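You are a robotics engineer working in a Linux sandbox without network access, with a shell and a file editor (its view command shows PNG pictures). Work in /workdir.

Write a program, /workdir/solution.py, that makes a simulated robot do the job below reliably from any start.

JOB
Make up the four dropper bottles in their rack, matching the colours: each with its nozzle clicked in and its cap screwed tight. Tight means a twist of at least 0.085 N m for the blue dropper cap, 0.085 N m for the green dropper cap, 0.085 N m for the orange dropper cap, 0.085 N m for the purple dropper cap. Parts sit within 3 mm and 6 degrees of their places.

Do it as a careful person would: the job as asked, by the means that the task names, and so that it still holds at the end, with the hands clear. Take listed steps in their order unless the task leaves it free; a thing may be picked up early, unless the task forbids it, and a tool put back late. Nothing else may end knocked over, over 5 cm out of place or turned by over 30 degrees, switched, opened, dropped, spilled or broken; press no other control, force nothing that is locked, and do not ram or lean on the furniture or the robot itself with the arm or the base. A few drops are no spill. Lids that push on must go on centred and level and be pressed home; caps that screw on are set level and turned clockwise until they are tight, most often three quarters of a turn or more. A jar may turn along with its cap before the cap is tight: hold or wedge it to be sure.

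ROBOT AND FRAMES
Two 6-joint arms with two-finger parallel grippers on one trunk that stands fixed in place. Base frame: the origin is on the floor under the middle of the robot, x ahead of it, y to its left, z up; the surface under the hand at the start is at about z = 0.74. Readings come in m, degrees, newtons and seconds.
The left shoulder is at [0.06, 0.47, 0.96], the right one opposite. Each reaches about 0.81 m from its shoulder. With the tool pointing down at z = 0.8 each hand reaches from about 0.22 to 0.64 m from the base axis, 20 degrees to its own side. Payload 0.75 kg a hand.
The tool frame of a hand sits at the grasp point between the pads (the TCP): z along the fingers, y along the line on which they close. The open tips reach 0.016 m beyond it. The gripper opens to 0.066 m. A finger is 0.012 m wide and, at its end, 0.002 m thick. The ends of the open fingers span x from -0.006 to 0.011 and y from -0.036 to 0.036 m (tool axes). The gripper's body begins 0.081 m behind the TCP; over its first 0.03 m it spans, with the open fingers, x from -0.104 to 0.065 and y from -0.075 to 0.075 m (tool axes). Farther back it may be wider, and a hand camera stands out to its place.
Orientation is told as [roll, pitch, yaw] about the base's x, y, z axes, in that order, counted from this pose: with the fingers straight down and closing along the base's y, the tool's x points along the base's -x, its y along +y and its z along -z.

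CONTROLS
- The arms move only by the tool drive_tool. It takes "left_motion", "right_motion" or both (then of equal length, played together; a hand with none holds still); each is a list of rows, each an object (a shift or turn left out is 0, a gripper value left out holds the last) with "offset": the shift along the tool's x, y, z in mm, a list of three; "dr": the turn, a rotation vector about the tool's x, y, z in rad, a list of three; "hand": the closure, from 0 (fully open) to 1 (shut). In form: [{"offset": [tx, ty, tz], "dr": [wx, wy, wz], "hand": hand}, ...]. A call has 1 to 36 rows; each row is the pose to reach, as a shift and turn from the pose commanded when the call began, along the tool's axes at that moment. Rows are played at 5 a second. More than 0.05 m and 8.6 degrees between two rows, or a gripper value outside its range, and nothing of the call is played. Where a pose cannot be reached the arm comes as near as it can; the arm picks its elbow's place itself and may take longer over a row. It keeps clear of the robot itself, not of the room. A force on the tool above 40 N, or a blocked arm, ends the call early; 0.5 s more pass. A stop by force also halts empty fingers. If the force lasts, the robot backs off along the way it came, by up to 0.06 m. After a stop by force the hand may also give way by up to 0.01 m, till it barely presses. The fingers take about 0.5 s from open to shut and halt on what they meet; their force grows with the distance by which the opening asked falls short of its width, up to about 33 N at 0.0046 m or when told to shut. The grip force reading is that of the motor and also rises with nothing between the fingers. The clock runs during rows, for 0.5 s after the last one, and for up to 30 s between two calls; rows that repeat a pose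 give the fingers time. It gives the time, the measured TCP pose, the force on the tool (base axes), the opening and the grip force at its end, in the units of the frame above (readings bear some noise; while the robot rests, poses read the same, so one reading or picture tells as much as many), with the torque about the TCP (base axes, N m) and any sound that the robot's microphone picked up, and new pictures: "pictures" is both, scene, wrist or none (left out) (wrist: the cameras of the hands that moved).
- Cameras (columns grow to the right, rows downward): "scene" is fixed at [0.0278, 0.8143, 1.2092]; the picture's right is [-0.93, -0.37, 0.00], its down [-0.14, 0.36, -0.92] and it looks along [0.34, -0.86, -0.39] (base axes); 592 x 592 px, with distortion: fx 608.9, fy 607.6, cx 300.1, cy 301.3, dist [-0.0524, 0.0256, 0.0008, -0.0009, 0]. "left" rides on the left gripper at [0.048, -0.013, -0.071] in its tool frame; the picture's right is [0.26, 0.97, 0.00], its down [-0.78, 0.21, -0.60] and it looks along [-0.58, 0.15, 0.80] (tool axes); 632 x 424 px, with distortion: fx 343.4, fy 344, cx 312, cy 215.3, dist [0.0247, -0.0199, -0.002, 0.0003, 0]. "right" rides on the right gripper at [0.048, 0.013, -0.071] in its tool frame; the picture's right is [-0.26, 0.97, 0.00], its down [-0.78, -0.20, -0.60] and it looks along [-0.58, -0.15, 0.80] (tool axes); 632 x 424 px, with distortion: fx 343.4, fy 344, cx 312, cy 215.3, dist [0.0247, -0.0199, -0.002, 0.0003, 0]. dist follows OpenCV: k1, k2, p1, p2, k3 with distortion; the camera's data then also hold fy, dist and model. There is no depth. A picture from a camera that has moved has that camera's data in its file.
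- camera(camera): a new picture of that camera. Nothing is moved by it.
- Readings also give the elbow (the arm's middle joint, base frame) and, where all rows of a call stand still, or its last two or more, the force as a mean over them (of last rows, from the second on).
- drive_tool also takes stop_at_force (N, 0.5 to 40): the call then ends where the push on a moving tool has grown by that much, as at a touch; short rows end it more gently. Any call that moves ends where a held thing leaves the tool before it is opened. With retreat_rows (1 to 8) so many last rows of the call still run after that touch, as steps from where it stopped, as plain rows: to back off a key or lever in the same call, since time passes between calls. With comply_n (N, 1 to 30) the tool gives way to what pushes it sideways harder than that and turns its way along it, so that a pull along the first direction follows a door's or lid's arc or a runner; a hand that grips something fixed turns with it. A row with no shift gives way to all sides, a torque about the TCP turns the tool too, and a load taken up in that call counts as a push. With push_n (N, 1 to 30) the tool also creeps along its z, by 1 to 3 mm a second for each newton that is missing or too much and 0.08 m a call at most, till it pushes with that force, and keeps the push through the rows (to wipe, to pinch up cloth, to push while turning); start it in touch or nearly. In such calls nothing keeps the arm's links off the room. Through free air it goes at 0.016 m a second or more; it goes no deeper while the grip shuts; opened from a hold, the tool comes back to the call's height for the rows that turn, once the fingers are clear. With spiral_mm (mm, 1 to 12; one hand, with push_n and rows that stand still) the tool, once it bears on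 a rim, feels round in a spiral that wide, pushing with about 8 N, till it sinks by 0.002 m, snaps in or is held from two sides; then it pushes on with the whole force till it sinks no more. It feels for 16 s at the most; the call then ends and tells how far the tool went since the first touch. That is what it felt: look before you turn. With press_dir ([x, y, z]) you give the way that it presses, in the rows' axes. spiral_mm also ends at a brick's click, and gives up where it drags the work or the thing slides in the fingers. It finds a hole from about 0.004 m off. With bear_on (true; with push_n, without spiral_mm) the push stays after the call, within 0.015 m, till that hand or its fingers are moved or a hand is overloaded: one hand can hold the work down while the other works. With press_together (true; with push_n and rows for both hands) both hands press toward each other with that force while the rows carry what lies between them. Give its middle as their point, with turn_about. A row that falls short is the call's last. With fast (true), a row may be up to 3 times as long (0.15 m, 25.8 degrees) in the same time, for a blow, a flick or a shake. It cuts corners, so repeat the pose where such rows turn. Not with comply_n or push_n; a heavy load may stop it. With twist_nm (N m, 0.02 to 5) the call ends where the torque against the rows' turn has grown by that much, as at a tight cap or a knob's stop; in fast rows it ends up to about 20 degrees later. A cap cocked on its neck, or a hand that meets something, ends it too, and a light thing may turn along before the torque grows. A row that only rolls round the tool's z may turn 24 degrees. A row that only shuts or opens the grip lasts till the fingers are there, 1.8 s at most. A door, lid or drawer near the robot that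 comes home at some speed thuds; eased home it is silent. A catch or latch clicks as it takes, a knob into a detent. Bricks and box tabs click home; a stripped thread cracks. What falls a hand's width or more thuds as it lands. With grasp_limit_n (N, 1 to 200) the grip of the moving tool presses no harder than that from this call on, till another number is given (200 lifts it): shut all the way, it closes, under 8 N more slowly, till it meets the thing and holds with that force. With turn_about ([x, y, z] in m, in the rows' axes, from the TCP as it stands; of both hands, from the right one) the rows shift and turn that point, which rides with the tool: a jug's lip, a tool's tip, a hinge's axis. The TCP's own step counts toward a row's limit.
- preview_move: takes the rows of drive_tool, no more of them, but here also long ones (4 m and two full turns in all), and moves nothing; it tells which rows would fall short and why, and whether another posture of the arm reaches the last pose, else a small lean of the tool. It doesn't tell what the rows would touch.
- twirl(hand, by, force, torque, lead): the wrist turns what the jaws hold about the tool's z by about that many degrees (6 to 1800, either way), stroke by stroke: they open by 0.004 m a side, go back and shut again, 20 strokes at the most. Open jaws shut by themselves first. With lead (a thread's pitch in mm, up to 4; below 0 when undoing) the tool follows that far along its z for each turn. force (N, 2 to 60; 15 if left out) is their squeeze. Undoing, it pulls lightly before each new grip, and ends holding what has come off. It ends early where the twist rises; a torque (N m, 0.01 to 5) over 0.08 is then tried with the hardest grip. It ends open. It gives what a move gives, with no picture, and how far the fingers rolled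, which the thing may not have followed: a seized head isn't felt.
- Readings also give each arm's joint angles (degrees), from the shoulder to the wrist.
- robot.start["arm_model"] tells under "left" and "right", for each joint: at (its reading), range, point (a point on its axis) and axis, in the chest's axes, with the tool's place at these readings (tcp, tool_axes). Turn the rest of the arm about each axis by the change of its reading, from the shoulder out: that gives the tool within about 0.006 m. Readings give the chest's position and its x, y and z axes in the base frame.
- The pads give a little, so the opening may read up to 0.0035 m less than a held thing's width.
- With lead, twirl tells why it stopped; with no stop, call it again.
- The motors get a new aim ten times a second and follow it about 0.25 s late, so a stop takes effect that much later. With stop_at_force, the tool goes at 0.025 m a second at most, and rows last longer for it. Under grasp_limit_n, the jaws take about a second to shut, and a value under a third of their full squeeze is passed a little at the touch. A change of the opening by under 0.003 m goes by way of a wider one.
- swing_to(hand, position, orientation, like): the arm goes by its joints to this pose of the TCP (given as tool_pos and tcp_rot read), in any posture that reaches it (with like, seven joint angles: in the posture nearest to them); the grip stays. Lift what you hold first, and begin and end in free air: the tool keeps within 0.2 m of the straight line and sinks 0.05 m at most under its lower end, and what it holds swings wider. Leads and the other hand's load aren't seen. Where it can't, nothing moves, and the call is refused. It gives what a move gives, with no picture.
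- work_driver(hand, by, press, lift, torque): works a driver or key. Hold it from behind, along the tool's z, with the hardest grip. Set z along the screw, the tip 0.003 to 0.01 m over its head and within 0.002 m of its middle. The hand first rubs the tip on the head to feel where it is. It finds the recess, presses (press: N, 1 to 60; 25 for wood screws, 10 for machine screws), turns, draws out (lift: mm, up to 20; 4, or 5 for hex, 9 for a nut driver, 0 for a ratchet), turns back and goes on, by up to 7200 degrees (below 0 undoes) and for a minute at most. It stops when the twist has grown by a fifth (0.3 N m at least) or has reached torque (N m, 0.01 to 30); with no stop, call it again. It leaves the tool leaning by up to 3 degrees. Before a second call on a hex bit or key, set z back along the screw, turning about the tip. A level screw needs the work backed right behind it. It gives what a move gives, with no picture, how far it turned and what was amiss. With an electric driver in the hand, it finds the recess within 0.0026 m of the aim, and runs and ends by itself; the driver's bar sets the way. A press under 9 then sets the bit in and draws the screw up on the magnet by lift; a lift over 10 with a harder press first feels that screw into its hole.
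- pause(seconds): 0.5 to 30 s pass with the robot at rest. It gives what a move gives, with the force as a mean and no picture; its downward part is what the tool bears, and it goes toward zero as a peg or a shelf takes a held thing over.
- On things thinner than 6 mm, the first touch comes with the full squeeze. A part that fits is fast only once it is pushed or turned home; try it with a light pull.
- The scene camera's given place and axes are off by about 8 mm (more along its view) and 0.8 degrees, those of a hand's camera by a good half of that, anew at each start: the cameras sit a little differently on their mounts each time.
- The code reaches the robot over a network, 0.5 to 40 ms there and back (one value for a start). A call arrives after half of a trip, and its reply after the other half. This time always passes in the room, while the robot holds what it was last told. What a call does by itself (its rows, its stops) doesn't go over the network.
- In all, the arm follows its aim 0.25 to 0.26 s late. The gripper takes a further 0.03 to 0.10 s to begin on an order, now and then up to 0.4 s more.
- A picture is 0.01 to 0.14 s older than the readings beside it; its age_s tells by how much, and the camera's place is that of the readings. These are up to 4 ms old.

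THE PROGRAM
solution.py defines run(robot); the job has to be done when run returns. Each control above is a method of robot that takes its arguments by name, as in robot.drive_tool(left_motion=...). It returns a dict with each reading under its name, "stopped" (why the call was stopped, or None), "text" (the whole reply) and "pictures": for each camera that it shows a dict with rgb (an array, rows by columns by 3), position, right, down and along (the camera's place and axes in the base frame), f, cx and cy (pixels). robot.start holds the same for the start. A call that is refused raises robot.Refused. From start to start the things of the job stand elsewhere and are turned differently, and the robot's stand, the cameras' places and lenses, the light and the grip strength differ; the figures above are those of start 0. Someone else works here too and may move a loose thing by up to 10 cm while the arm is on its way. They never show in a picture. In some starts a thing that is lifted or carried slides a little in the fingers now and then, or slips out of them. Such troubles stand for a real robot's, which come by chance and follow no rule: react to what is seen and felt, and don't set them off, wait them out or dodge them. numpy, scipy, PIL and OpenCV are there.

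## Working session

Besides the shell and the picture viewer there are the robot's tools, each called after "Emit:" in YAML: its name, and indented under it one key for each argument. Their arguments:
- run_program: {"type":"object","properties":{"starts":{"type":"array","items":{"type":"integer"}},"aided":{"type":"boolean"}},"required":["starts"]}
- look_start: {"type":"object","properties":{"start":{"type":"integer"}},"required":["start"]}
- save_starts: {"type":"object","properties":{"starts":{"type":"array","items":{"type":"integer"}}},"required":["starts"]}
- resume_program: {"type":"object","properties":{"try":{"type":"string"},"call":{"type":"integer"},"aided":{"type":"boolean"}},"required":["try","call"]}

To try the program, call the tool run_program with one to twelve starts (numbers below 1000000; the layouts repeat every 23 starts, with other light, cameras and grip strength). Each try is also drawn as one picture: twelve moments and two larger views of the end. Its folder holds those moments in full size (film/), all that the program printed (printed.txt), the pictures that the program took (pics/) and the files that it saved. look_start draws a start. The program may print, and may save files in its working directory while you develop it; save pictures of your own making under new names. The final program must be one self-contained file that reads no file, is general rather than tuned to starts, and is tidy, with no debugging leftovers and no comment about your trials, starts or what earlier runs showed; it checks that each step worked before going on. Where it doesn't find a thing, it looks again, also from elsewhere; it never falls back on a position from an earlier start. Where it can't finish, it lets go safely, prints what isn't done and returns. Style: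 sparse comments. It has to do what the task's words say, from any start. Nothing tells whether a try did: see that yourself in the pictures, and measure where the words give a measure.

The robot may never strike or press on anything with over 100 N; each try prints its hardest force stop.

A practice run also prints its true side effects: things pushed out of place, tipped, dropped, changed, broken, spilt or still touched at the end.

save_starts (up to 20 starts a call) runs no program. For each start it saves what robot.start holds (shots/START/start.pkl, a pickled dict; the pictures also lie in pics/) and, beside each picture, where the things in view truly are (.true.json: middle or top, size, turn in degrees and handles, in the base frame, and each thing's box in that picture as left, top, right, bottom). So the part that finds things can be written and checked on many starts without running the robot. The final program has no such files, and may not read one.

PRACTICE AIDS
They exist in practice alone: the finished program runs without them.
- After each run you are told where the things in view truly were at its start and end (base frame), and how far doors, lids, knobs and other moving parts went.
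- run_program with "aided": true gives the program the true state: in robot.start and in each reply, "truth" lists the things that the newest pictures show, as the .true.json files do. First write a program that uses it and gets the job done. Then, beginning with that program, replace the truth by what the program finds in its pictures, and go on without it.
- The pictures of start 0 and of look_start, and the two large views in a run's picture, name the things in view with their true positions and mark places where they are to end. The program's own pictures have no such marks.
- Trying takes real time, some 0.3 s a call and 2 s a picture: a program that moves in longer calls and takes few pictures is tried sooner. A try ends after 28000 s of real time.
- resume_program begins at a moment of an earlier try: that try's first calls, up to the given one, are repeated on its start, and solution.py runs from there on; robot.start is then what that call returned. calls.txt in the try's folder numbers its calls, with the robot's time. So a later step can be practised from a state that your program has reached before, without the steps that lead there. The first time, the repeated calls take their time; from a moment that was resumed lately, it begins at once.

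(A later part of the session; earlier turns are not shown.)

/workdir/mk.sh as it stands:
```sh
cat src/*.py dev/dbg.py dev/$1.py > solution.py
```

```bash
cd /workdir; cat src/h_world.py src/i_plan.py src/j_job.py
```

```text
class World:
    """What is known of the table, and how much room the arms have over it."""

    def __init__(self, arms):
        self.arms, self.rack = arms, None
        self.parts = {(kind, colour): Part(kind, colour) for kind in PROFILES for colour in HUES}
        self.ground = self.heights = np.where(CELLS[..., 0] < 0.6, TABLE + 0.11, TABLE + 0.28)

    def other(self, arm):
        return self.arms[arm is self.arms[0]]

    def standing(self):
        return [part for part in self.parts.values() if part.p is not None and part.arm is None]

    def set_rack(self, rack):
        self.rack = rack
        self.heights = np.where(within_box(rack, rack[2], RACK_SIZE) > -0.002, RACK_TOP, self.ground)

    def floor(self, p):
        return self.heights[cell_of(p + 0.012 * circle(8))].min()

    def free_spots(self, part):
        """Flat places among the things on the table, with room around them."""
        others = np.array([other.p[:2] for other in self.standing() if other is not part] + [self.rack[:2]])
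        known = np.vstack([others, CELLS[(self.heights > TABLE) & (self.heights < RACK_TOP + 0.01)][::20]])
        hull, heights = cv2.convexHull(np.float32(known)), np.float32(self.heights)
        uneven = cv2.dilate(heights, disc(0.03)) - cv2.erode(heights, disc(0.03))
        return [np.r_[p, self.heights[cell_of(p)]] for p in CELLS[60:230:10, 150:610:10].reshape(-1, 2)
                if uneven[cell_of(p)] < 0.001 and heights[cell_of(p)] < TRAY_RIM and cv2.pointPolygonTest(hull, tuple(p), True) > -0.01
                and np.linalg.norm(others - p, axis=1).min() > 0.06]

    def room(self, arm, width=None, skip=(), beside=None):
        """A function from joint angles to the least gap round the arm and its load."""
        shape, other = hand(arm.width if width is None else width), self.other(arm)
        q, other_width = beside or (other.q, other.width)
        other_elbow, other_wrist, other_p, other_R = other.links(q)
        other_shape = hand(other_width)
        other_skin = other_p + other_shape.skin @ other_R.T
        limb = np.c_[np.r_[np.linspace(other.shoulder, other_elbow, 6), np.linspace(other_elbow, other_wrist, 9)], [0.042] * 15]
        balls = np.vstack([limb] + [part.balls() for part in self.standing() if part not in skip])
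        tips, limb_steps = 0.006 * (shape.skin[:, 2] > 0.01), np.linspace(0, 1, 9)[:, None]

        def gap(q):
            elbow, wrist, p, R = arm.links(q)
            skin = p + shape.skin @ R.T
            own = np.c_[elbow + (wrist - elbow) * limb_steps, [0.042] * 9]
            if arm.held and arm.held not in skip:
                own = np.vstack([own, arm.held.balls(p, R)])
            gaps = [skin[:, 2] + tips - self.heights[cell_of(skin)], own[:, 2] - own[:, 3] - self.heights[cell_of(own)],
                    shape.distance(p, R, balls[:, :3]) - balls[:, 3],
                    np.linalg.norm(own[:, None, :3] - balls[:, :3], axis=2) - own[:, 3:] - balls[:, 3]]
            if norm(p - other_p) < 0.5:
                gaps += [shape.distance(p, R, other_skin), other_shape.distance(other_p, other_R, skin),
                         other_shape.distance(other_p, other_R, own[:, :3]) - own[:, 3]]
            return min(g.min() for g in gaps)

        return gap

    def route(self, arm, goal):
        """Stops of a clear way in joint space, raised as little as will do."""
        gap = self.room(arm)
        ends = [(arm.pose(q)[0], gap(q)) for q in (arm.q, goal)]

        @functools.lru_cache(None)
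        def clear(a, b):
            for q in np.linspace(a, b, int(abs(np.subtract(b, a) * [2, 2, 2, 1, 1, .6]).max() / (4 * DEG)) + 2):
                p = arm.pose(q)[0]
                if gap(q) < min([0.025] + [g - 0.002 + 0.15 * norm(p - end) for end, g in ends]):
                    return False
            return True

        for lifts in sorted(itertools.product((0, 7, 15, 27), repeat=2), key=sum):
            a, b = [np.maximum(q - [0, lift * DEG, 0, 0, 0, 0], np.minimum(LOW, q)) for q, lift in zip((arm.q, goal), lifts)]
            for middle in ([], [np.r_[a[:3], b[3:]]], [np.r_[b[:3], a[3:]]], [np.r_[a[0], arm.rest[1:]], np.r_[b[0], arm.rest[1:]]]):
                stops = [tuple(q) for q in [arm.q] + [a] * (lifts[0] > 0) + middle + [b] * (lifts[1] > 0) + [goal]]
                if (not middle or min(lifts) > 7) and all(clear(*leg) for leg in zip(stops, stops[1:])):
                    return np.array(stops[1:])
        raise Fault('no clear way for the %s arm' % arm.name)


OPENING = {'bottle': 0.048, 'nozzle': 0.028, 'cap': 0.038}
PADS, BACK, LIFT = np.array([0, 0, 0.01]), 0.045, 0.05
# Angles between the fingers and the part's axis, for a part that stands upright, lies or stands upside down.
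LEANS = {1: (0, 12, 24, 35, 45, -20, -35), 0: (-42, -48, -55, 48, 55, 62), -1: (128, 135, -135, -142)}


def attitude(axis):
    return int(round(axis[2] * 0.8))


def basis(z, y):
    y = unit(y - z * (y @ z))
    return np.c_[np.cross(y, z), y, z]


def in_hand(part, lean, upright):
    """The part's middle and axis in the axes of a tool that holds it."""
    s, c = np.sin(lean * DEG), np.cos(lean * DEG)
    axis = np.array([-s, 0, -c])
    height = {'bottle': 0.038, 'cap': 0.0125, 'nozzle': 0.0107 + 0.006 * (abs(s) + abs(c)) if upright else 0.014}[part.kind]
    offset = 0.0035 * np.sign(s) * (part.kind == 'nozzle' and not upright)
    return PADS + axis * (part.height / 2 - height) + offset * np.array([-c, 0, s]), axis


def holding(local, pose, jaws):
    """The tool pose that puts a held part at a pose, with the jaws closing along the given line."""
    R = basis(pose[1], jaws) @ basis(local[1], np.array([0., 1, 0])).T
    return pose[0] - R @ local[0], R


class Planner:
    """Finds how to bring a part to its place, setting it down on the way if need be."""

    def __init__(self, world, part):
        self.world, self.part = world, part
        skip = [other for other in world.parts.values() if other is part or other.colour == part.colour and other.done]
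        self.gaps = {arm: world.room(arm, OPENING[part.kind], skip, (world.other(arm).rest, 0.066)) for arm in world.arms}

    def stance(self, arm, local, pose):
        """The cost and joint angles of the best way to hold the part at a pose, or None."""
        facing, lying, options = heading(arm.facing(pose[0])), attitude(pose[1]) == 0, []
        square = unit(np.cross(pose[1], UP if lying else facing))
        for turn in (0, 180) if lying else range(-180, 180, 15):
            p, R = holding(local, pose, rot(pose[1] * turn * DEG) @ square)
            q = arm.solve(p, R) if R[2, 2] < -0.3 else None
            if q is not None:
                strain = 4 * abs(R[:, 2] @ np.cross(UP, facing)) + 0.1 * abs(q[5]) + 3 * max(0, 0.7 - q[2]) + 2 * max(0, 0.5 - abs(q[4]))
                options.append((strain, p, R, q))
        best = None
        for strain, p, R, q in sorted(options, key=lambda option: option[0]):
            if best and best[0] < strain:
                break
            gap = self.gaps[arm](q)
            if gap > 0.003:
                near = [arm.solve(p + way, R, q) for way in (-BACK * R[:, 2], LIFT * UP)]
                if all(n is not None and self.gaps[arm](n) > 0.006 for n in near):
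                    cost = strain + 12 * max(0, 1 - gap / 0.012) ** 2
                    best = (cost, q) if not best or cost < best[0] else best
        return best

    def plan(self, goal):
        """The first carry on the way to a goal: arm, in-hand pose, joint angles to pick up, and pose to set down."""
        part, poses = self.part, [(self.part.p, self.part.axis), goal]

        @functools.lru_cache(None)
        def stance(arm, lean, upright, i):
            return self.stance(arm, in_hand(part, lean, upright), poses[i])

        def carries(i, j):
            stands = attitude(poses[i][1])
            for arm, lean in itertools.product(self.world.arms, LEANS[stands]):
                first = stance(arm, lean, stands == 1, i)
                second = first and stance(arm, lean, stands == 1, j)
                if second:
                    cost = 2 + first[0] + second[0] + (lean < 0 < stands) + abs(lean) / 25 * (stands == 1)
                    yield cost + 3 * norm(poses[i][0] - poses[j][0]), (arm, in_hand(part, lean, stands == 1), first[1], poses[j])

        reached, spots = [(0., 0, None)], None
        for _ in range(4):
            ways = [(cost + more, first or carry) for cost, i, first in reached if attitude(poses[i][1]) == 1 for more, carry in carries(i, 1)]
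            if ways:
                return min(ways, key=lambda way: way[0])[1]
            spots = spots or self.spots(goal[0])
            stands = attitude(poses[reached[0][1]][1])
            axes = attitudes(part.kind, True) if stands == -1 else [UP]
            start, after = len(poses), []
            poses += [(spot + UP * part.depth(axis), axis) for spot in spots for axis in axes]
            for j in range(start, len(poses)):
                ways = [(cost + more, j, first or carry) for cost, i, first in reached for more, carry in carries(i, j)]
                after += [min(ways, key=lambda way: way[0])] if ways else []
            reached = sorted(after, key=lambda way: way[0])[:20]
            if not reached:
                break
        raise Fault('no way to handle the ' + part.name)

    def spots(self, goal):
        """A spread of free places, near the part and between the arms."""
        free, chosen = self.world.free_spots(self.part), []
        for wish, count in ((self.part.p, 6), (np.array([0.34, 0, TABLE]), 14), (goal, 17)):
            for spot in sorted(free, key=lambda spot: norm(spot - wish)):
                if len(chosen) < count and all(norm(spot - other) > 0.045 for other in chosen):
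                    chosen.append(spot)
        return chosen


# Inward azimuth, radius, height, tilt and spin of the tool.
SURVEY = [(-15, .22, 1.08, -12, -10), (25, .22, 1.10, -12, 10), (55, .30, 1.10, -12, 25), (72, .45, 1.08, -8, 60),
          (42, .46, 1.02, 5, 10), (12, .42, 1.02, 5, 30), (-12, .42, 1.02, 0, -35)]
SIGHT = unit([-0.25, 0, 1])


class Scout:
    """Moves the arms through free air and finds things."""

    def __init__(self, robot):
        self.robot = robot
        self.arms = [Arm(self, 'left'), Arm(self, 'right')]
        self.world = World(self.arms)
        self.sounds = ''

    def call(self, control, **arguments):
        reply = getattr(self.robot, control)(**arguments)
        if 'left_tool_pos' in reply:
            for arm in self.arms:
                arm.read(reply)
        self.sounds += str(reply.get('heard') or '')
        return reply

    def look(self, arm):
        return View(arm, self.call('camera', camera=arm.name)['pictures'][arm.name])

    def travel(self, arm, goal):
        for stop in self.world.route(arm, goal):
            start = arm.q
            for q in np.linspace(start, stop, int(abs(stop - start)[:5].max() / (50 * DEG)) + 2)[1:]:
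                arm.swing(q)

    def park(self, arm):
        if abs(arm.q - arm.rest).max() > 3 * DEG:
            self.travel(arm, arm.rest)

    def free_hand(self, arm, width=0.066):
        """Make one empty hand ready, with the other out of its way."""
        self.park(self.world.other(arm))
        if abs(arm.width - width) > 0.002:
            arm.grip(width)

    def sweep(self, arm, shift=0):
        self.free_hand(arm)
        views = []
        for azimuth, radius, z, tilt, spin in SURVEY:
            azimuth = -arm.side * (azimuth + shift) * DEG
            q = arm.solve(np.r_[arm.shoulder[:2], z] + heading(azimuth) * radius, tool(azimuth, tilt * DEG, arm.side * spin * DEG))
            if q is not None and self.world.room(arm)(q) > 0.02:
                self.travel(arm, q)
                views.append(self.look(arm))
        return views

    def orbit(self, arm, target, count, distances=(.23, .32)):
        """Views of a place, in postures as unlike as can be."""
        self.free_hand(arm)
        gap, poses = self.world.room(arm), []
        for turn, tilt, spin, distance in itertools.product((-50, -25, 0, 25, 50), (-15, 10, 25, 42), range(-150, 151, 50), distances):
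            R = tool(arm.facing(target) + turn * DEG, tilt * DEG, spin * DEG)
            q = arm.solve(target - R @ (arm.cam_p + unit(SIGHT - [0, 6 * arm.cam_p[1], 0]) * distance), R)
            if q is not None and gap(q) > 0.025 and unit(target - arm.camera(q)[0])[2] < -0.68:
                poses.append(q)
        chosen, views = [arm.q], []
        while len(chosen) <= min(count, len(poses)):
            chosen.append(max(poses, key=lambda q: min(norm((q - c) * [3, 2, 1.5, 1, 1, .5]) for c in chosen)))
        chosen.pop(0)
        while chosen:
            self.travel(arm, chosen.pop(int(np.argmin([norm(q - arm.q) for q in chosen]))))
            views.append(self.look(arm))
        return views

    def nearer(self, p):
        return min(self.arms, key=lambda arm: norm(p - arm.shoulder))

    def survey(self):
        world, views = self.world, []
        for arm in sorted(self.arms, key=lambda arm: -abs(arm.pose()[0][1])):
            self.park(arm)
        for shift in (0, 14, -12):
            views += self.sweep(self.arms[0], shift) + self.sweep(self.arms[1], shift)
            rack, _ = sight_rack(views, 0.06)
            if rack is not None:
                break
        else:
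            raise Fault('the rack was not found')
        for arm in self.arms[::-1]:
            views += self.orbit(arm, np.r_[rack[:2], RACK_TOP], 9)
        rack, sights = sight_rack(views, 0.07)
        rack, self.rms = calibrate(self.arms, sights, rack)
        for view in views:
            view.place()
        leaflet = chart_leaflet(views)
        world.ground = np.maximum(chart_trays(views), TABLE if leaflet is None else leaflet)
        world.set_rack(rack)
        self.spot(views, list(world.parts.values()))

    def spot(self, views, parts):
        """Search pictures for parts. Returns those still missing."""
        for colour in HUES:
            wanted = {part.kind: part for part in parts if part.colour == colour}
            taken = [part.p for part in self.world.standing() if part not in parts]
            for found in search(views, colour, list(wanted), self.world.heights, taken) if wanted else []:
                part = wanted[found.kind]
                part.p, part.axis, part.lost = found.p, found.axis, False
        return [part for part in parts if part.lost]

    def find(self, part):
        """Look for a part round its last place, then all over the table."""
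        last, part.p = part.p, None
        if last is not None:
            if not self.spot(self.orbit(self.nearer(last), np.r_[last[:2], TABLE], 3, (.3, .36)), [part]):
                return
        for x, y in sorted(itertools.product((0.33, 0.55), (-0.45, -0.22, 0, 0.22, 0.45)), key=lambda p: norm(p - (p if last is None else last[:2]))):
            place = np.array([x, y, TABLE])
            if not self.spot(self.orbit(self.nearer(place), place, 3, (.3, .36)), [part]):
                return
        raise Fault('the %s was not found' % part.name)
```

```bash
cd /workdir; cat src/k_work.py dev/dbg.py dev/g1.py; cat o.sh
```

```text
# Height of each part's middle when it is home, and of the rim that its base has to pass.
HOME = {'bottle': WELL_FLOOR + 0.034, 'nozzle': WELL_FLOOR + 0.073, 'cap': WELL_FLOOR + 0.075}
SQUEEZE = {'bottle': 20, 'nozzle': 28, 'cap': 20}
GIRTH = {'bottle': (0.025, 0.033), 'nozzle': (0.007, 0.016), 'cap': (0.0165, 0.024)}


class Job(Scout):
    def place_of(self, part):
        return well(self.world.rack, part.colour, HOME[part.kind]), UP

    def check_grip(self, arm, part):
        if not GIRTH[part.kind][0] < arm.width < GIRTH[part.kind][1]:
            raise Fault('the %s is not in the fingers' % part.name)

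    def pick(self, arm, part, local, q):
        """Pick a part up. Returns False if it turns out to lie elsewhere."""
        self.free_hand(arm, OPENING[part.kind])
        p, R = arm.pose(q)
        self.travel(arm, arm.solve(p - BACK * R[:, 2], R, q))
        view, before = self.look(arm), (part.p, part.axis)
        p, axis, score = fit_resting(part, [view], *before, (.008, .005, .003, .001, .001))
        self.note('hover', part, p, axis, score, view)
        if score < 0.55:
            part.lost = True
            self.spot([view], [part])
            return False
        part.p, part.axis = p, axis
        if norm(p - before[0]) > 0.01 or axis @ before[1] < np.cos(12 * DEG):
            return False
        p, R = holding(local, (p, axis), R[:, 1] if attitude(axis) else np.cross(axis, np.cross(R[:, 1] * [1, 1, 0], axis * [1, 1, 0])))
        arm.settle(p - 0.014 * R[:, 2], R, PADS, 0.0015, 0.002, 4)
        arm.move(p - 0.002 * R[:, 2], R)
        arm.settle(p, R, PADS, 0.0009, 0.001, 6)
        arm.grip(0, SQUEEZE[part.kind])
        p, R = arm.pose()
        part.p, part.axis, part.arm, arm.held = (part.p - p) @ R * [1, 0, 1], unit(part.axis @ R * [1, 0, 1]), arm, part
        self.note('gripped', part, part.p, part.axis, 0, None)
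        self.check_grip(arm, part)
        arm.shift(LIFT * UP)
        return True

    def weigh_up(self, arm, view):
        """Measure how the held part sits in the fingers."""
        part = arm.held
        self.check_grip(arm, part)
        p, axis, score = part.fit([view], *part.pose(view.tcp, view.tool), [.002, .0005, .002, .02, .04, .02], view.tool)
        self.note('held', part, p, axis, score, view)
        if score < 0.45:
            raise Fault('the %s has slipped in the fingers' % part.name)
        part.p, part.axis = (p - view.tcp) @ view.tool, axis @ view.tool

    def above(self, arm, pose, height):
        """The tool pose that holds the part over a pose."""
        return holding((arm.held.p, arm.held.axis), (pose[0] + height * UP, pose[1]), arm.pose(arm.target)[1][:, 1])

    def bring(self, arm, pose, mark):
        """Carry the held part to over a pose, look at the marked points from beside it, and see how the part sits."""
        part = arm.held
        stance = Planner(self.world, part).stance(arm, (part.p, part.axis), pose)
        if stance is None:
            raise Fault('no room to put down the ' + part.name)
        p, R = arm.pose(stance[1])
        gap, views = self.world.room(arm), []
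        for up, back, aside in itertools.product((0.035, 0.05, 0.065), (0, 0.012, 0.025, 0.04, 0.055), (0, -0.02, 0.02)):
            at = p + up * UP - back * np.cross(UP, R[:, 1]) + aside * R[:, 1]
            q, local = arm.solve(at, R, stance[1], 2 * DEG), (mark - at) @ R
            if q is not None and gap(q) > 0.005:
                sight = (local - arm.cam_p) @ arm.cam_R
                seen = ~hand(arm.width).hides(arm.cam_p, local, 0.002, part) & (abs(sight[:, :2]) < sight[:, 2:] * [0.8, 0.55]).all(1)
                views.append((seen.mean() - 4 * norm(at - p), q))
        if not views:
            raise Fault('no room to put down the ' + part.name)
        self.travel(arm, max(views, key=lambda view: view[0])[1])
        view = self.look(arm)
        self.weigh_up(arm, view)
        return view

    def go_over(self, arm, pose, height):
        """Bring the held part's base to a height over where it is at a pose, crossing high up."""
        part = arm.held
        arm.move(*self.above(arm, pose, max(height + 0.008, part.pose()[0][2] - pose[0][2] - 0.003)))
        arm.settle(*self.above(arm, pose, height), part.p - part.axis * part.height / 2)

    def let_go(self, arm):
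        part = arm.held
        part.p, part.axis = part.pose()
        part.arm = arm.held = None
        arm.relax()
        arm.grip(OPENING[part.kind])
        arm.shift(-BACK * arm.pose()[1][:, 2])

    def set_down(self, arm, pose):
        part = arm.held
        self.bring(arm, pose, pose[0][None])
        self.go_over(arm, pose, 0.005)
        arm.sink(0.009)
        self.let_go(arm)
        part.p, part.axis = np.r_[part.p[:2], pose[0][2]], pose[1]

    def sight_well(self, view, colour):
        """Measure the rack afresh; returns the middle of a well's rim."""
        rack = self.world.rack
        for _ in range(2):
            rings = {c: ring_rays(view, c, well(rack, c)) for c in HUES}
            if sum(map(len, rings.values())) < 12:
                raise Fault('the rack is not where it was')
            fit = least_squares(lambda x: np.r_[ring_misses(view, rings, rack + x * 0.01), x * [1, 1, 0.5]], np.zeros(3), loss='soft_l1', f_scale=0.5)
            rack = rack + fit.x * 0.01
        self.note('rack', None, rack, fit.fun, [len(r) for r in rings.values()], view)
        self.world.set_rack(rack)
        return well(rack, colour)

    def sight_home(self, view, part):
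        """Measure a part that stands in the rack."""
        p, axis, score = part.fit([view], part.p * [1, 1, 0] + UP * HOME[part.kind], UP, [.005, .005, .002, .01, .01, .01])
        self.note('home', part, p, axis, score, view)
        if score < 0.45:
            raise Fault('the %s is not where it was' % part.name)
        part.p = p
        return p

    def lower_into(self, arm, home, rim, inside):
        """Lower the held part past a rim, feeling round for the opening if it stays higher than it should."""
        part = arm.held
        self.go_over(arm, (home, UP), rim + 0.004)
        arm.sink(rim + 0.006)
        p, R = arm.pose(arm.target)
        self.note('sunk', part, *part.pose(), part.pose()[0][2] - home[2], None)
        for radius in (0.0015, 0.0025, 0.0035):
            for half in np.split(circle(12), 3):
                if part.pose()[0][2] < home[2] + inside:
                    return
                arm.bear([(p + radius * way, R) for way in half], 3)
                if arm.pose()[0][2] < p[2] - 0.0025:
                    arm.relax()
                    arm.sink(rim)
                    p, R = arm.pose(arm.target)
                self.note('felt', part, *part.pose(), part.pose()[0][2] - home[2], None)
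        raise Fault('the %s does not go in' % part.name)

    def seat_bottle(self, arm, part):
        view = self.bring(arm, self.place_of(part), well(self.world.rack, part.colour) + RING * circle(12))
        self.lower_into(arm, np.r_[self.sight_well(view, part.colour)[:2], HOME['bottle']], RACK_TOP - WELL_FLOOR, 0.006)
        self.let_go(arm)
        self.sight_home(self.look(arm), part)

    def seat_nozzle(self, arm, part):
        bottle = self.world.parts['bottle', part.colour]
        view = self.bring(arm, self.place_of(part), bottle.p + UP * bottle.height / 2 + 0.008 * circle(12))
        home = self.sight_home(view, bottle) + UP * (HOME['nozzle'] - HOME['bottle'])
        self.sounds = ''
        self.lower_into(arm, home, 0.007, 0.0055)
        pose = arm.pose(arm.target)
        for force in range(4, 27, 2):
            arm.bear([pose], force)
            self.note('press %d' % force, part, *part.pose(), part.pose()[0][2] - home[2], None)
            if 'snap' in self.sounds:
                break
        else:
            raise Fault('the %s does not click in' % part.name)
        self.let_go(arm)
        bottle.plugged = True
        self.sight_home(self.look(arm), part)

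    def seat_cap(self, arm, part):
        nozzle = self.world.parts['nozzle', part.colour]
        view = self.bring(arm, self.place_of(part), np.vstack([nozzle.p + 0.008 * circle(8) + UP * z for z in (-0.004, 0.01)]))
        home = self.sight_home(view, nozzle) + UP * (HOME['cap'] - HOME['nozzle'])
        self.sight_home(view, self.world.parts['bottle', part.colour])
        self.lower_into(arm, home, 0.016, 0.008)
        self.let_go(arm)
        self.sight_home(self.look(arm), part)

    def fetch(self, part):
        """One carry of a part, to its place or to somewhere on the way."""
        if part.lost:
            self.find(part)
        home = self.place_of(part)
        arm, local, q, pose = Planner(self.world, part).plan(home)
        if self.pick(arm, part, local, q):
            if pose is home:
                getattr(self, 'seat_' + part.kind)(arm, part)
                part.done = True
            else:
                self.set_down(arm, pose)

    def note(self, *what):
        pass

    def order(self, kind):
        """Far wells come first, since the hand leans over the nearer ones."""
        parts = [part for part in self.world.parts.values() if part.kind == kind]
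        return sorted(parts, key=lambda part: 0 if part.lost else -norm(self.place_of(part)[0] - self.nearer(part.p).shoulder))


import pickle, time, traceback
np.set_printoptions(precision=1,suppress=True,linewidth=200)
OUT=open('out.txt','w')
def P(*a): print(*a,file=OUT,flush=True)
def overlay(v,part,p,axis,size=240):
    c=v.project(p); half=(part.height*0.7+0.012)*v.K[0,0]/max(.03,(p-v.eye)@v.axes[:,2]); k=size/2/half
    im=cv2.warpAffine(v.rgb[...,::-1].copy(),np.array([[k,0,size/2-k*c[0]],[0,k,size/2-k*c[1]]]),(size,size),flags=cv2.INTER_CUBIC)
    im=((im/255.)**.7*255).astype(np.uint8)
    for col,pts,uv,n in (part.label if part.kind=='bottle' else part.silhouette)(v,p,axis):
        s=v.sees(pts,0.0007,part); o=v.edges(col,uv,n,2)
        for u,nn,ss,oo in zip(uv,n,s,o):
            cv2.circle(im,tuple(int(x) for x in np.clip(((u-c)*k+size/2)*4,-9999,9999)),4,(0,255,255) if ss and abs(oo)<1 else (0,0,255) if ss else (255,255,0),-1,cv2.LINE_AA,2)
    return im
class DJob(Job):
    def __init__(s,robot):
        s.T={}; s.n=0; s.LOG=[]; s.PICS=[]; s.NOTES=[]; s.IMS=[]; s.truth(robot.start); s.r=robot.start; s.t0=time.time(); super().__init__(robot)
    def truth(s,r):
        for t in r.get('truth') or []: s.T[t['name'].replace(' dropper','')]=t
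    def call(s,what,**kw):
        pre=[(a.aim.copy(),a.q.copy(),a.way.copy(),a.target.copy(),a.trim.copy(),a.push.copy()) for a in s.arms]
        try: r=super().call(what,**kw)
        except Exception as e: P('   !!',s.n,what,repr(e)[:200]); raise
        s.n+=1; s.r=r; s.truth(r)
        s.LOG.append((what,kw,{k:v for k,v in r.items() if k not in('pictures','text','truth')},pre,[a.q.copy() for a in s.arms]))
        if r.get('stopped') or r.get('heard'): P('   !',s.n,what,r.get('stopped'),r.get('heard'))
        return r
    def look(s,arm):
        pic=s.call('camera',camera=arm.name)['pictures'][arm.name]; s.PICS.append((s.n,arm.name,pic,arm.q.copy(),arm.width,dict(s.T),arm.errors.copy()))
        v=View(arm,pic); v.n=s.n; v.rgb=cv2.undistort(np.asarray(pic['rgb']),v.K,np.asarray(pic['dist'],float)); return v
    def note(s,what,part,p,axis,score,view):
        s.NOTES.append((s.n,what,part and part.name,p,axis,score,dict(s.T)))
        if part is None: P(s.n,what,(p[:2]*1e3),'%.1f'%(p[2]/DEG),'rms %.2f'%np.sqrt(np.mean(axis**2)),score); return
        t=s.T.get(part.name); a=part.arm
        d='' if not t or what=='gripped' else 'err %s t%d y%d'%((p-t['centre'])*1e3,t['tilt'],t['yaw'])
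        loc=''
        if a: tp,R=a.pose(); lp,la=(p,axis) if what=='gripped' else ((p-tp)@R,axis@R); loc='%s loc %s lean %.0f/%.0f w %.1f F %.0f'%(a.name[0],lp*1e3,np.arctan2(-la[0],-la[2])/DEG,la[1]/DEG,a.width*1e3,a.force[2])
        if a and what[:5] in('press','felt'): loc='F %.0f defl %s push %s'%(a.force[2],((a.aim-a.q-lag(a.q,0))/DEG)[1:5],(a.push/DEG)[1:5])
        P(s.n,what,part.name,'' if what=='gripped' else p*1e3,'%.2f'%score if view else '%.1f'%(score*1e3),d,loc)
        if view:
            im=overlay(view,part,p,axis); cv2.putText(im,'%d %s %.2f'%(s.n,what,score),(3,14),0,.5,(0,255,0),1); s.IMS.append(im)
    def save(s,name):
        W=s.world; pickle.dump(dict(start={k:s.robot.start[k] for k in s.robot.start if k!='truth'},arms=[{k:v for k,v in a.__dict__.items() if k not in('job','held')} for a in s.arms],
            parts={k:{x:y for x,y in p.__dict__.items() if x!='arm'} for k,p in W.parts.items()},ground=W.ground,rack=W.rack,n=s.n,T=s.T),open(name+'.pkl','wb')); P('saved',name,s.n)
    @classmethod
    def restore(cls,robot,file):
        S=pickle.load(open(file,'rb')); now=robot.start; robot.start=S['start']; s=cls(robot); s.n=S['n']; s.T=S['T']
        for a,d in zip(s.arms,S['arms']): a.__dict__.update(d)
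        for k,d in S['parts'].items(): s.world.parts[k].__dict__.update(d)
        s.world.ground=S['ground']; s.world.set_rack(S['rack']); return s
    def dump(s):
        pickle.dump(dict(start=s.robot.start,pics=s.PICS,log=s.LOG,T=s.T,notes=s.NOTES),open('data.pkl','wb')); pickle.dump(s.IMS,open('ims.pkl','wb')); P('calls %d pics %d clock %.0f real %.0f cpu %.0f'%(s.n,len(s.PICS),s.r.get('clock',0),time.time()-s.t0,time.process_time()))
def begin(robot):
    if len(robot.start.get('pictures',{}))==3: return DJob(robot)
    return DJob.restore(robot,open('/workdir/resume.txt').read().strip())
def run(robot):
    J=begin(robot)
    try:
        if J.world.rack is None: J.survey(); J.save('survey')
        for part in [p for kind in PROFILES for p in J.order(kind)]:
            if part.done: continue
            for k in range(5):
                if not part.done: J.fetch(part)
            J.save(part.name.replace(' ','_'))
    except Exception: P(traceback.format_exc()[-420:])
    finally: J.dump()
d=$(ls -d runs/${1}* | tail -1); echo $d; grep -v "^  \+[\^~]\|^saved" $d/out.txt | cut -c1-170
```

```bash
cd /workdir; cat src/e_rack.py src/g_find.py; sh mk.sh g1; ls runs | tail; tail -3 runs/022_start4/calls.txt | cut -c1-200; wc -l runs/022_start4/calls.txt
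```

```text
RACK_SIZE, RACK_TOP, WELL_FLOOR = np.array([0.236, 0.064]), TABLE + 0.022, TABLE + 0.006
RING, WELLS = 0.0214, dict(zip(HUES, 0.058 * np.arange(-1.5, 2)))


def well(rack, colour, z=RACK_TOP):
    """The rack's pose is (x, y, yaw)."""
    return np.r_[rack[:2], z] + heading(rack[2]) * WELLS[colour]


def spot_rack(view):
    """The best row of coloured rings in a view: score, rack pose and ring centres."""
    r = np.hypot(*np.mgrid[-14:15, -14:15]) * CELL
    band, rim = (r > RING - 0.004) & (r < RING), (r > RING + 0.003) & (r < RING + 0.0066)
    kernel = band / band.sum() - rim / rim.sum()
    peaks = {}
    for colour in HUES:
        fit = cv2.filter2D(view.from_above(view.tint(colour)[1], RACK_TOP), -1, kernel)
        cells = np.argwhere((fit > 0.25) & (fit == cv2.dilate(fit, disc(0.012))))
        peaks[colour] = sorted(((fit[tuple(c)], np.r_[CORNER + c * CELL, RACK_TOP]) for c in cells), key=lambda p: -p[0])[:8]
    best = 0, None, {}
    for first, second in itertools.combinations(HUES, 2):
        for (_, a), (_, b) in itertools.product(peaks[first], peaks[second]):
            step = (b - a) / (WELLS[second] - WELLS[first])
            if abs(norm(step) - 1) > 0.15:
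                continue
            middle = a - step * WELLS[first]
            rings = {c: next(((s, p) for s, p in peaks[c] if norm(p - middle - step * WELLS[c]) < 0.007), None) for c in HUES}
            score = sum(ring[0] for ring in rings.values() if ring)
            if score > best[0]:
                best = score, np.r_[middle[:2], bearing(step)], {c: ring[1] for c, ring in rings.items() if ring}
    return best


def ring_rays(view, colour, centre):
    """Rays to the outer edge of a ring that lies near the centre."""
    out = circle(32)
    scale = view.K[0, 0] / norm(centre - view.eye)
    shape = np.c_[np.ones(32), out[:, :2], out[:, 0] ** 2 - out[:, 1] ** 2, 2 * out[:, 0] * out[:, 1]]
    seen, radius = view.sees(centre + out * RING), np.full(32, RING)
    for reach in (0.005, 0.0025):
        uv, n = normals(view, centre + out * radius[:, None], np.cross(UP, out), out)
        offset = view.edges(colour, uv, n, np.ceil(max(2, reach * scale)))
        good = seen & np.isfinite(offset)
        rays = view.rays(uv + n * np.nan_to_num(offset)[:, None])
        found = np.linalg.norm(view.onto(rays, RACK_TOP) - centre, axis=1) - RING
        weight = good * 1.
        for _ in range(6):
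            fit = np.linalg.solve(shape.T * weight @ shape + np.diag([.3, .01, .01, .3, .3]), shape.T * weight @ found)
            weight = good / (1 + ((found - shape @ fit) * scale / 0.6) ** 2)
        radius = RING + shape @ fit
    return rays[weight > 0.4] if (weight > 0.4).sum() >= 10 else rays[:0]


def ring_misses(view, rings, rack):
    """In pixels."""
    points = view.onto(np.vstack(list(rings.values())), RACK_TOP)
    centres = np.repeat([well(rack, c) for c in rings], [len(r) for r in rings.values()], axis=0)
    return (np.linalg.norm(points - centres, axis=1) - RING) * view.K[0, 0] / np.linalg.norm(points - view.eye, axis=1)


def sight_rack(views, within):
    """The rack's rough pose and the ring edges of those views that agree on it."""
    spots = [(view, *spot_rack(view)) for view in views]
    spots = [s for s in spots if s[1] > 0.9]
    agree = lambda a, b: norm((a[2] - b[2])[:2]) < within and abs(wrap(a[2][2] - b[2][2])) < 4 * within + 0.03
    if not spots:
        return None, []
    best = max(spots, key=lambda a: sum(b[1] ** 3 for b in spots if agree(a, b)) + 0.1 * a[1])
    sights = [(s[0], {c: ring_rays(s[0], c, p) for c, p in s[3].items()}) for s in spots if agree(s, best)]
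    return best[2], [(view, rings) for view, rings in sights if sum(len(r) > 0 for r in rings.values()) >= 2]


def finger_outline(view):
    """Image points and normals along the ends of both fingers."""
    t, curves = np.linspace(0, 1, 7)[:, None], []
    for side in (-1, 1):
        corner, back = np.array([-0.0032, side * (view.width / 2 + 0.00095), 0.0176]), np.array([-0.345, side * 0.091, -1])
        curves += [(corner + (0.0013 + 0.0038 * t) * [1, 0, 0], [1, 0, 0], UP), (corner + (0.003 + 0.012 * t) * back, back, [-1, 0, 0])]
    points, along, outward = [np.vstack([np.broadcast_to(c[i], (7, 3)) for c in curves]) @ view.tool.T for i in range(3)]
    return normals(view, view.tcp + points, along, outward)


def finger_edges(views, reach):
    uv, n = finger_outline(views[0])
    offsets = np.ma.masked_invalid([view.edges(None, uv, n, reach) for view in views])
    return views[0], uv + n * np.ma.median(offsets, axis=0).filled(np.nan)[:, None]


def calibrate(arms, sights, rack):
    """Fit both arms' errors and the rack's pose to the rings and fingertips seen. Returns that pose and each view's miss."""
    spread = np.r_[np.array([1, 1, 1, 2.5, 1.5, 2.5]) * DEG, .004, .004, .006, [.3 * DEG] * 2, [.005] * 3, [.4 * DEG] * 3]

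    def ring_errors(x):
        for arm, errors in zip(arms, x[3:].reshape(2, -1)):
            arm.set_errors(errors * spread)
        for view, _ in sights:
            view.place()
        return [ring_misses(view, rings, rack + x[:3] * 0.01) for view, rings in sights]

    def all_errors(x):
        errors = [w * m for w, m in zip(weights, ring_errors(x))] + [x[3:]]
        for view, found in fingers:
            uv, n = finger_outline(view)
            errors.append(6 * np.arcsinh(np.nan_to_num(((found - uv) * n).sum(1)) / 3))
        return np.concatenate(errors)

    x, weights, fingers = np.r_[np.zeros(3), arms[0].errors / spread, arms[1].errors / spread], np.ones(len(sights)), []
    for reach in (14, 5, 3, 3):
        x = least_squares(all_errors, x, max_nfev=12, xtol=1e-4).x
        rms = np.array([np.sqrt(np.mean(m ** 2)) for m in ring_errors(x)])
        weights = 1 / np.sqrt(1 + (rms / (2 * np.median(rms))) ** 4)
        own = [[view for view, _ in sights if view.arm is arm] for arm in arms]
        fingers = [finger_edges(views, reach) for views in own if len(views) > 3]
    return rack + x[:3] * 0.01, rms


TRAY_FLOOR, TRAY_RIM, TRAY_STRIP = TABLE + 0.004, TABLE + 0.012, TABLE + 0.016
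LEAFLET_WIDTH, LEAFLET_TOP = 0.42, TABLE + 0.27
CELLS = CORNER + CELL * np.indices(GRID).transpose(1, 2, 0)


def within_box(middle, yaw, size):
    """How far each map cell lies inside a rectangle."""
    return (np.asarray(size) / 2 - abs((CELLS - middle[:2]) @ rz(yaw)[:2, :2])).min(2)


def chart_trays(views):
    """A height map of the table and its dark trays."""
    maps = []
    for view in views:
        free = view.unhidden()
        flat = view.from_above(view.grey / np.percentile(view.grey[free > 0], 70), TRAY_RIM)
        maps.append(np.where(view.from_above(free, TRAY_RIM) > 0.99, flat, np.inf))
    maps = np.sort(maps, axis=0)
    top = np.minimum(np.take_along_axis(maps, np.isfinite(maps).sum(0)[None] // 2, 0)[0], 2).astype(np.float32)
    ground = np.full(GRID, TABLE)
    dark = cv2.morphologyEx((top < 0.55).astype(np.uint8), cv2.MORPH_OPEN, disc(0.02))
    for outline in cv2.findContours(dark, cv2.RETR_EXTERNAL, cv2.CHAIN_APPROX_NONE)[0]:
        middle, size, angle = cv2.minAreaRect(np.float32(CORNER + CELL * outline[:, 0, ::-1]))
        if 0.15 < min(size) and max(size) < 0.28:
            inside = within_box(middle, angle * DEG, size)
            ground[inside > -0.002] = TRAY_RIM
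            ground[inside > 0.008] = TRAY_FLOOR
            creases = 1 - top / cv2.morphologyEx(top, cv2.MORPH_CLOSE, disc(0.008))
            for way in rz(angle * DEG)[:2, :2].T:
                row = np.rint((CELLS - middle) @ way / CELL).astype(int) + 100
                depth = np.bincount(row[inside > 0.016], creases[inside > 0.016].clip(0, 0.4), 200) / (min(size) / CELL)
                edge = np.argmax(depth)
                if depth[edge] > 0.12:
                    side = 1 if depth[edge + 5:edge + 19].sum() > depth[edge - 18:edge - 4].sum() else -1
                    ground[(inside > 0) & (abs(row - edge - 8 * side) <= 9)] = TRAY_STRIP
    return ground


def crossing(a, u, b, v):
    """Where rays from two points pass closest, and how far apart they are there."""
    n = np.cross(u, v)
    s, t = [(np.cross(b - a, w) * n).sum(1) / ((n * n).sum(1) + 1e-12) for w in (v, u)]
    p, q = a + s[:, None] * u, b + t[:, None] * v
    return (p + q) / 2, np.where((s > 0) & (np.linalg.norm(n, axis=1) > 0.15), np.linalg.norm(p - q, axis=1), np.inf)


def chart_leaflet(views):
    """A height map of the leaning leaflet, from its print seen from two places; None if it is not found."""
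    sift, matcher, marks, cloud = cv2.SIFT_create(600), cv2.BFMatcher(), [], [np.zeros((0, 3))]
    for view in views:
        points, looks = sift.detectAndCompute(view.grey.clip(0, 255).astype(np.uint8), view.unhidden())
        if len(points) > 20:
            marks.append((view.eye, view.rays(cv2.KeyPoint_convert(points)) @ view.axes.T, looks))
    for (a, u, first), (b, v, second) in itertools.combinations(marks, 2):
        pairs = [(m.queryIdx, m.trainIdx) for m, n in matcher.knnMatch(first, second, k=2) if m.distance < 0.75 * n.distance]
        if pairs:
            i, j = np.array(pairs).T
            points, apart = crossing(a, u[i], b, v[j])
            cloud.append(points[(apart < 0.003) & (points[:, 2] > RACK_TOP + 0.008) & (points[:, 2] < LEAFLET_TOP) & (points[:, 0] < 1)])
    cloud = np.vstack(cloud)
    if len(cloud) < 30:
        return None
    a, b, c = cloud[np.random.default_rng(0).integers(len(cloud), size=(3, 400))]
    planes = [(n, n @ p) for p, n in zip(a, map(unit, np.cross(b - a, c - a))) if 0.2 < abs(n[2]) < 0.9]
    on = max((cloud[abs(cloud @ n - d) < 0.006] for n, d in planes), key=len, default=[])
    if len(on) < 30:
        return None
    n = np.linalg.svd(on - on.mean(0), full_matrices=False)[2][2]
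    across = unit(np.cross(UP, n))
    spots = np.sort(on @ across)
    run = max(np.split(spots, np.flatnonzero(np.diff(spots) > 0.05) + 1), key=len)
    low, high = min(run[1] - 0.02, run[-2] - LEAFLET_WIDTH), max(run[-2] + 0.02, run[1] + LEAFLET_WIDTH)
    ramp = (n @ on.mean(0) - CELLS @ n[:2]) / n[2] + 0.006
    return np.where((CELLS @ across[:2] > low) & (CELLS @ across[:2] < high), np.clip(ramp, TABLE, LEAFLET_TOP), TABLE)


def attitudes(kind, lying):
    """The ways in which a part can rest."""
    if lying:
        return [rz(yaw) @ ry({'nozzle': 101, 'cap': 92, 'bottle': 90}[kind] * DEG) @ UP for yaw in np.arange(8) * np.pi / 4]
    return [UP, -UP] if kind == 'cap' else [UP]


def nearest_views(views, p, count):
    seeing = [view for view in views if view.sees(p[None], 0.004)[0]]
    return sorted(seeing, key=lambda view: norm(view.eye - p))[:count]


def fit_resting(part, views, p, axis, reaches=(.006, .004, .002, .001, .001)):
    turns = [.002] * 3 if abs(axis[2]) > 0.9 else [.002, .04, .4]
    return part.fit(views, p, axis, [.008, .008, .002] + turns, rz(bearing(axis)), reaches)


def coloured_spots(views, colour, z, radius):
    """Places at this height that show the colour, within the radius, in most views."""
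    spots = [np.zeros((0, 3))]
    for view in views:
        _, _, boxes, middles = cv2.connectedComponentsWithStats(view.tint(colour)[1])
        points = view.onto(view.rays(middles), z)
        away = (points - view.eye) * [1, 1, 0]
        points += away / np.linalg.norm(away, axis=1)[:, None] * (radius - 0.005) * 1.6
        area = boxes[:, 4] * np.linalg.norm(points - view.eye, axis=1) ** 2 / view.K[0, 0] ** 2
        spots.append(points[(area > 4e-5) & (area < 2e-3) & (abs(points[:, :2] - [0.48, 0]) < [0.32, 0.8]).all(1)])
    spots = np.vstack(spots)
    hits, looks = np.zeros((2, len(spots)))
    for view in views:
        apart = sample(cv2.distanceTransform(1 - view.tint(colour)[1], cv2.DIST_L2, 3), view.project(spots))
        seen = view.sees(spots, 0.006)
        hits += seen / (1 + (apart * np.linalg.norm(spots - view.eye, axis=1) / view.K[0, 0] / radius) ** 2)
        looks += seen
    share, kept = hits / (looks + 0.3), []
    for i in np.argsort(-share):
        if share[i] > 0.45 and all(norm(spots[i] - p) > 0.012 for p in kept):
            kept.append(spots[np.linalg.norm(spots - spots[i], axis=1) < 0.01].mean(0))
            kept.append(spots[i])
    return kept[::2]


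def search(views, colour, kinds, ground, taken=()):
    """The loose parts of one colour that the views show."""
    found = []
    for lying, z, radius in ((False, TABLE + 0.016, 0.005), (False, TABLE + 0.037, 0.012), (True, TABLE + 0.012, 0.006)):
        for spot in coloured_spots(views, colour, z, radius):
            settled = [part.p for score, part in found if score > 0.75]
            floor = ground[cell_of(spot + 0.012 * circle(8))].min()
            if floor > RACK_TOP or any(norm((spot - p)[:2]) < 0.014 for p in settled + list(taken)):
                continue
            near = nearest_views(views, spot, 6)
            for kind in kinds:
                if lying or (kind == 'bottle') == (radius > 0.01):
                    part = Part(kind, colour)
                    tries = [fit_resting(part, near[:4], np.r_[spot[:2], floor + part.depth(axis)], axis, (.008, .005, .002))
                             for axis in attitudes(kind, lying)]
                    p, axis, score = max(tries, key=lambda t: t[2])
                    if score > 0.3:
                        part.p, part.axis, score = fit_resting(part, near, np.r_[p[:2], floor + part.depth(axis)], axis)
                        found.append((score - 0.05 * lying, part))
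        if all(any(score > 0.75 and part.kind == kind for score, part in found) for kind in kinds):
            break
    best = {}
    for score, part in sorted(found, key=lambda f: -f[0]):
        if score > 0.5 and part.kind not in best and all(norm((part.p - other.p)[:2]) > 0.014 for other in best.values()):
            best[part.kind], part.score = part, score
    return list(best.values())
018_start12
018_start17
018_start20
018_start3
018_start6
019_start4
020_start22
020_start4
021_start4
022_start4
386 341.9 s drive_tool
387 343.2 s drive_tool
388 343.2 s camera
388 runs/022_start4/calls.txt
```

```bash
cd /workdir; ls runs/022_start4/*.pkl; echo /workdir/runs/022_start4/blue_bottle.pkl > resume.txt; grep -n "saved" runs/022_start4/out.txt
```

```text
runs/022_start4/blue_bottle.pkl
runs/022_start4/data.pkl
runs/022_start4/green_bottle.pkl
runs/022_start4/green_nozzle.pkl
runs/022_start4/ims.pkl
runs/022_start4/orange_bottle.pkl
runs/022_start4/orange_nozzle.pkl
runs/022_start4/purple_bottle.pkl
runs/022_start4/purple_nozzle.pkl
7:saved purple_bottle 116
14:saved orange_bottle 165
21:saved green_bottle 209
28:saved blue_bottle 237
39:saved green_nozzle 270
50:saved orange_nozzle 304
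61:saved purple_nozzle 342
```

Emit:
resume_program:
  try: "022_start4"
  call: 237
  aided: true

```text
start 4: the program ran to its end; ended at 339 s after 150 calls; force stops 1, the hardest at 40 N; side effects: drop nozzle blue is still touched; picture: runs/023_start4/film.png
truly, at the start (base frame, m): dropper rack middle [0.463, 0.049, 0.751], turned -90.0 degrees; blue dropper bottle middle [0.388, 0.194, 0.774], turned -1.0 degrees; green dropper bottle middle [0.545, 0.198, 0.774], turned 35.0 degrees; orange dropper bottle middle [0.446, 0.514, 0.774], turned 62.0 degrees; purple dropper bottle middle [0.307, 0.2, 0.774], turned -166.0 degrees; blue dropper nozzle middle [0.577, 0.024, 0.752], turned -136.0 degrees; blue dropper cap middle [0.462, -0.259, 0.762], turned 116.0 degrees; green dropper nozzle middle [0.34, -0.073, 0.752], turned 56.0 degrees; green dropper cap middle [0.365, 0.081, 0.758], turned 152.0 degrees; orange dropper nozzle middle [0.597, 0.103, 0.752], turned 156.0 degrees; orange dropper cap middle [0.448, -0.116, 0.758], turned -164.0 degrees; purple dropper nozzle middle [0.6, -0.073, 0.752], turned -139.0 degrees; purple dropper cap middle [0.568, -0.248, 0.762], turned -69.0 degrees; job tray middle [0.475, 0.347, 0.746], turned -90.0 degrees; job tray middle [0.485, -0.277, 0.748], turned -74.0 degrees
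truly, at the end (base frame, m): dropper rack middle [0.463, 0.049, 0.751], turned -90.0 degrees; blue dropper bottle middle [0.467, 0.133, 0.781], turned -11.0 degrees; green dropper bottle middle [0.464, 0.078, 0.78], turned 6.0 degrees; orange dropper bottle middle [0.464, 0.02, 0.78], turned 8.0 degrees; purple dropper bottle middle [0.465, -0.038, 0.78], turned 40.0 degrees; blue dropper nozzle middle [0.452, 0.141, 0.808], turned -109.0 degrees; blue dropper cap middle [0.462, -0.259, 0.762], turned 116.0 degrees; green dropper nozzle middle [0.465, 0.078, 0.819], turned 75.0 degrees; green dropper cap middle [0.365, 0.081, 0.758], turned 152.0 degrees; orange dropper nozzle middle [0.464, 0.02, 0.819], turned 142.0 degrees; orange dropper cap middle [0.448, -0.116, 0.758], turned -164.0 degrees; purple dropper nozzle middle [0.465, -0.038, 0.819], turned -127.0 degrees; purple dropper cap middle [0.568, -0.248, 0.762], turned -69.0 degrees; job tray middle [0.475, 0.347, 0.746], turned -90.0 degrees; leaflet middle [0.743, 0.065, 0.873], turned -89.0 degrees; job tray middle [0.485, -0.277, 0.748], turned -74.0 degrees
```

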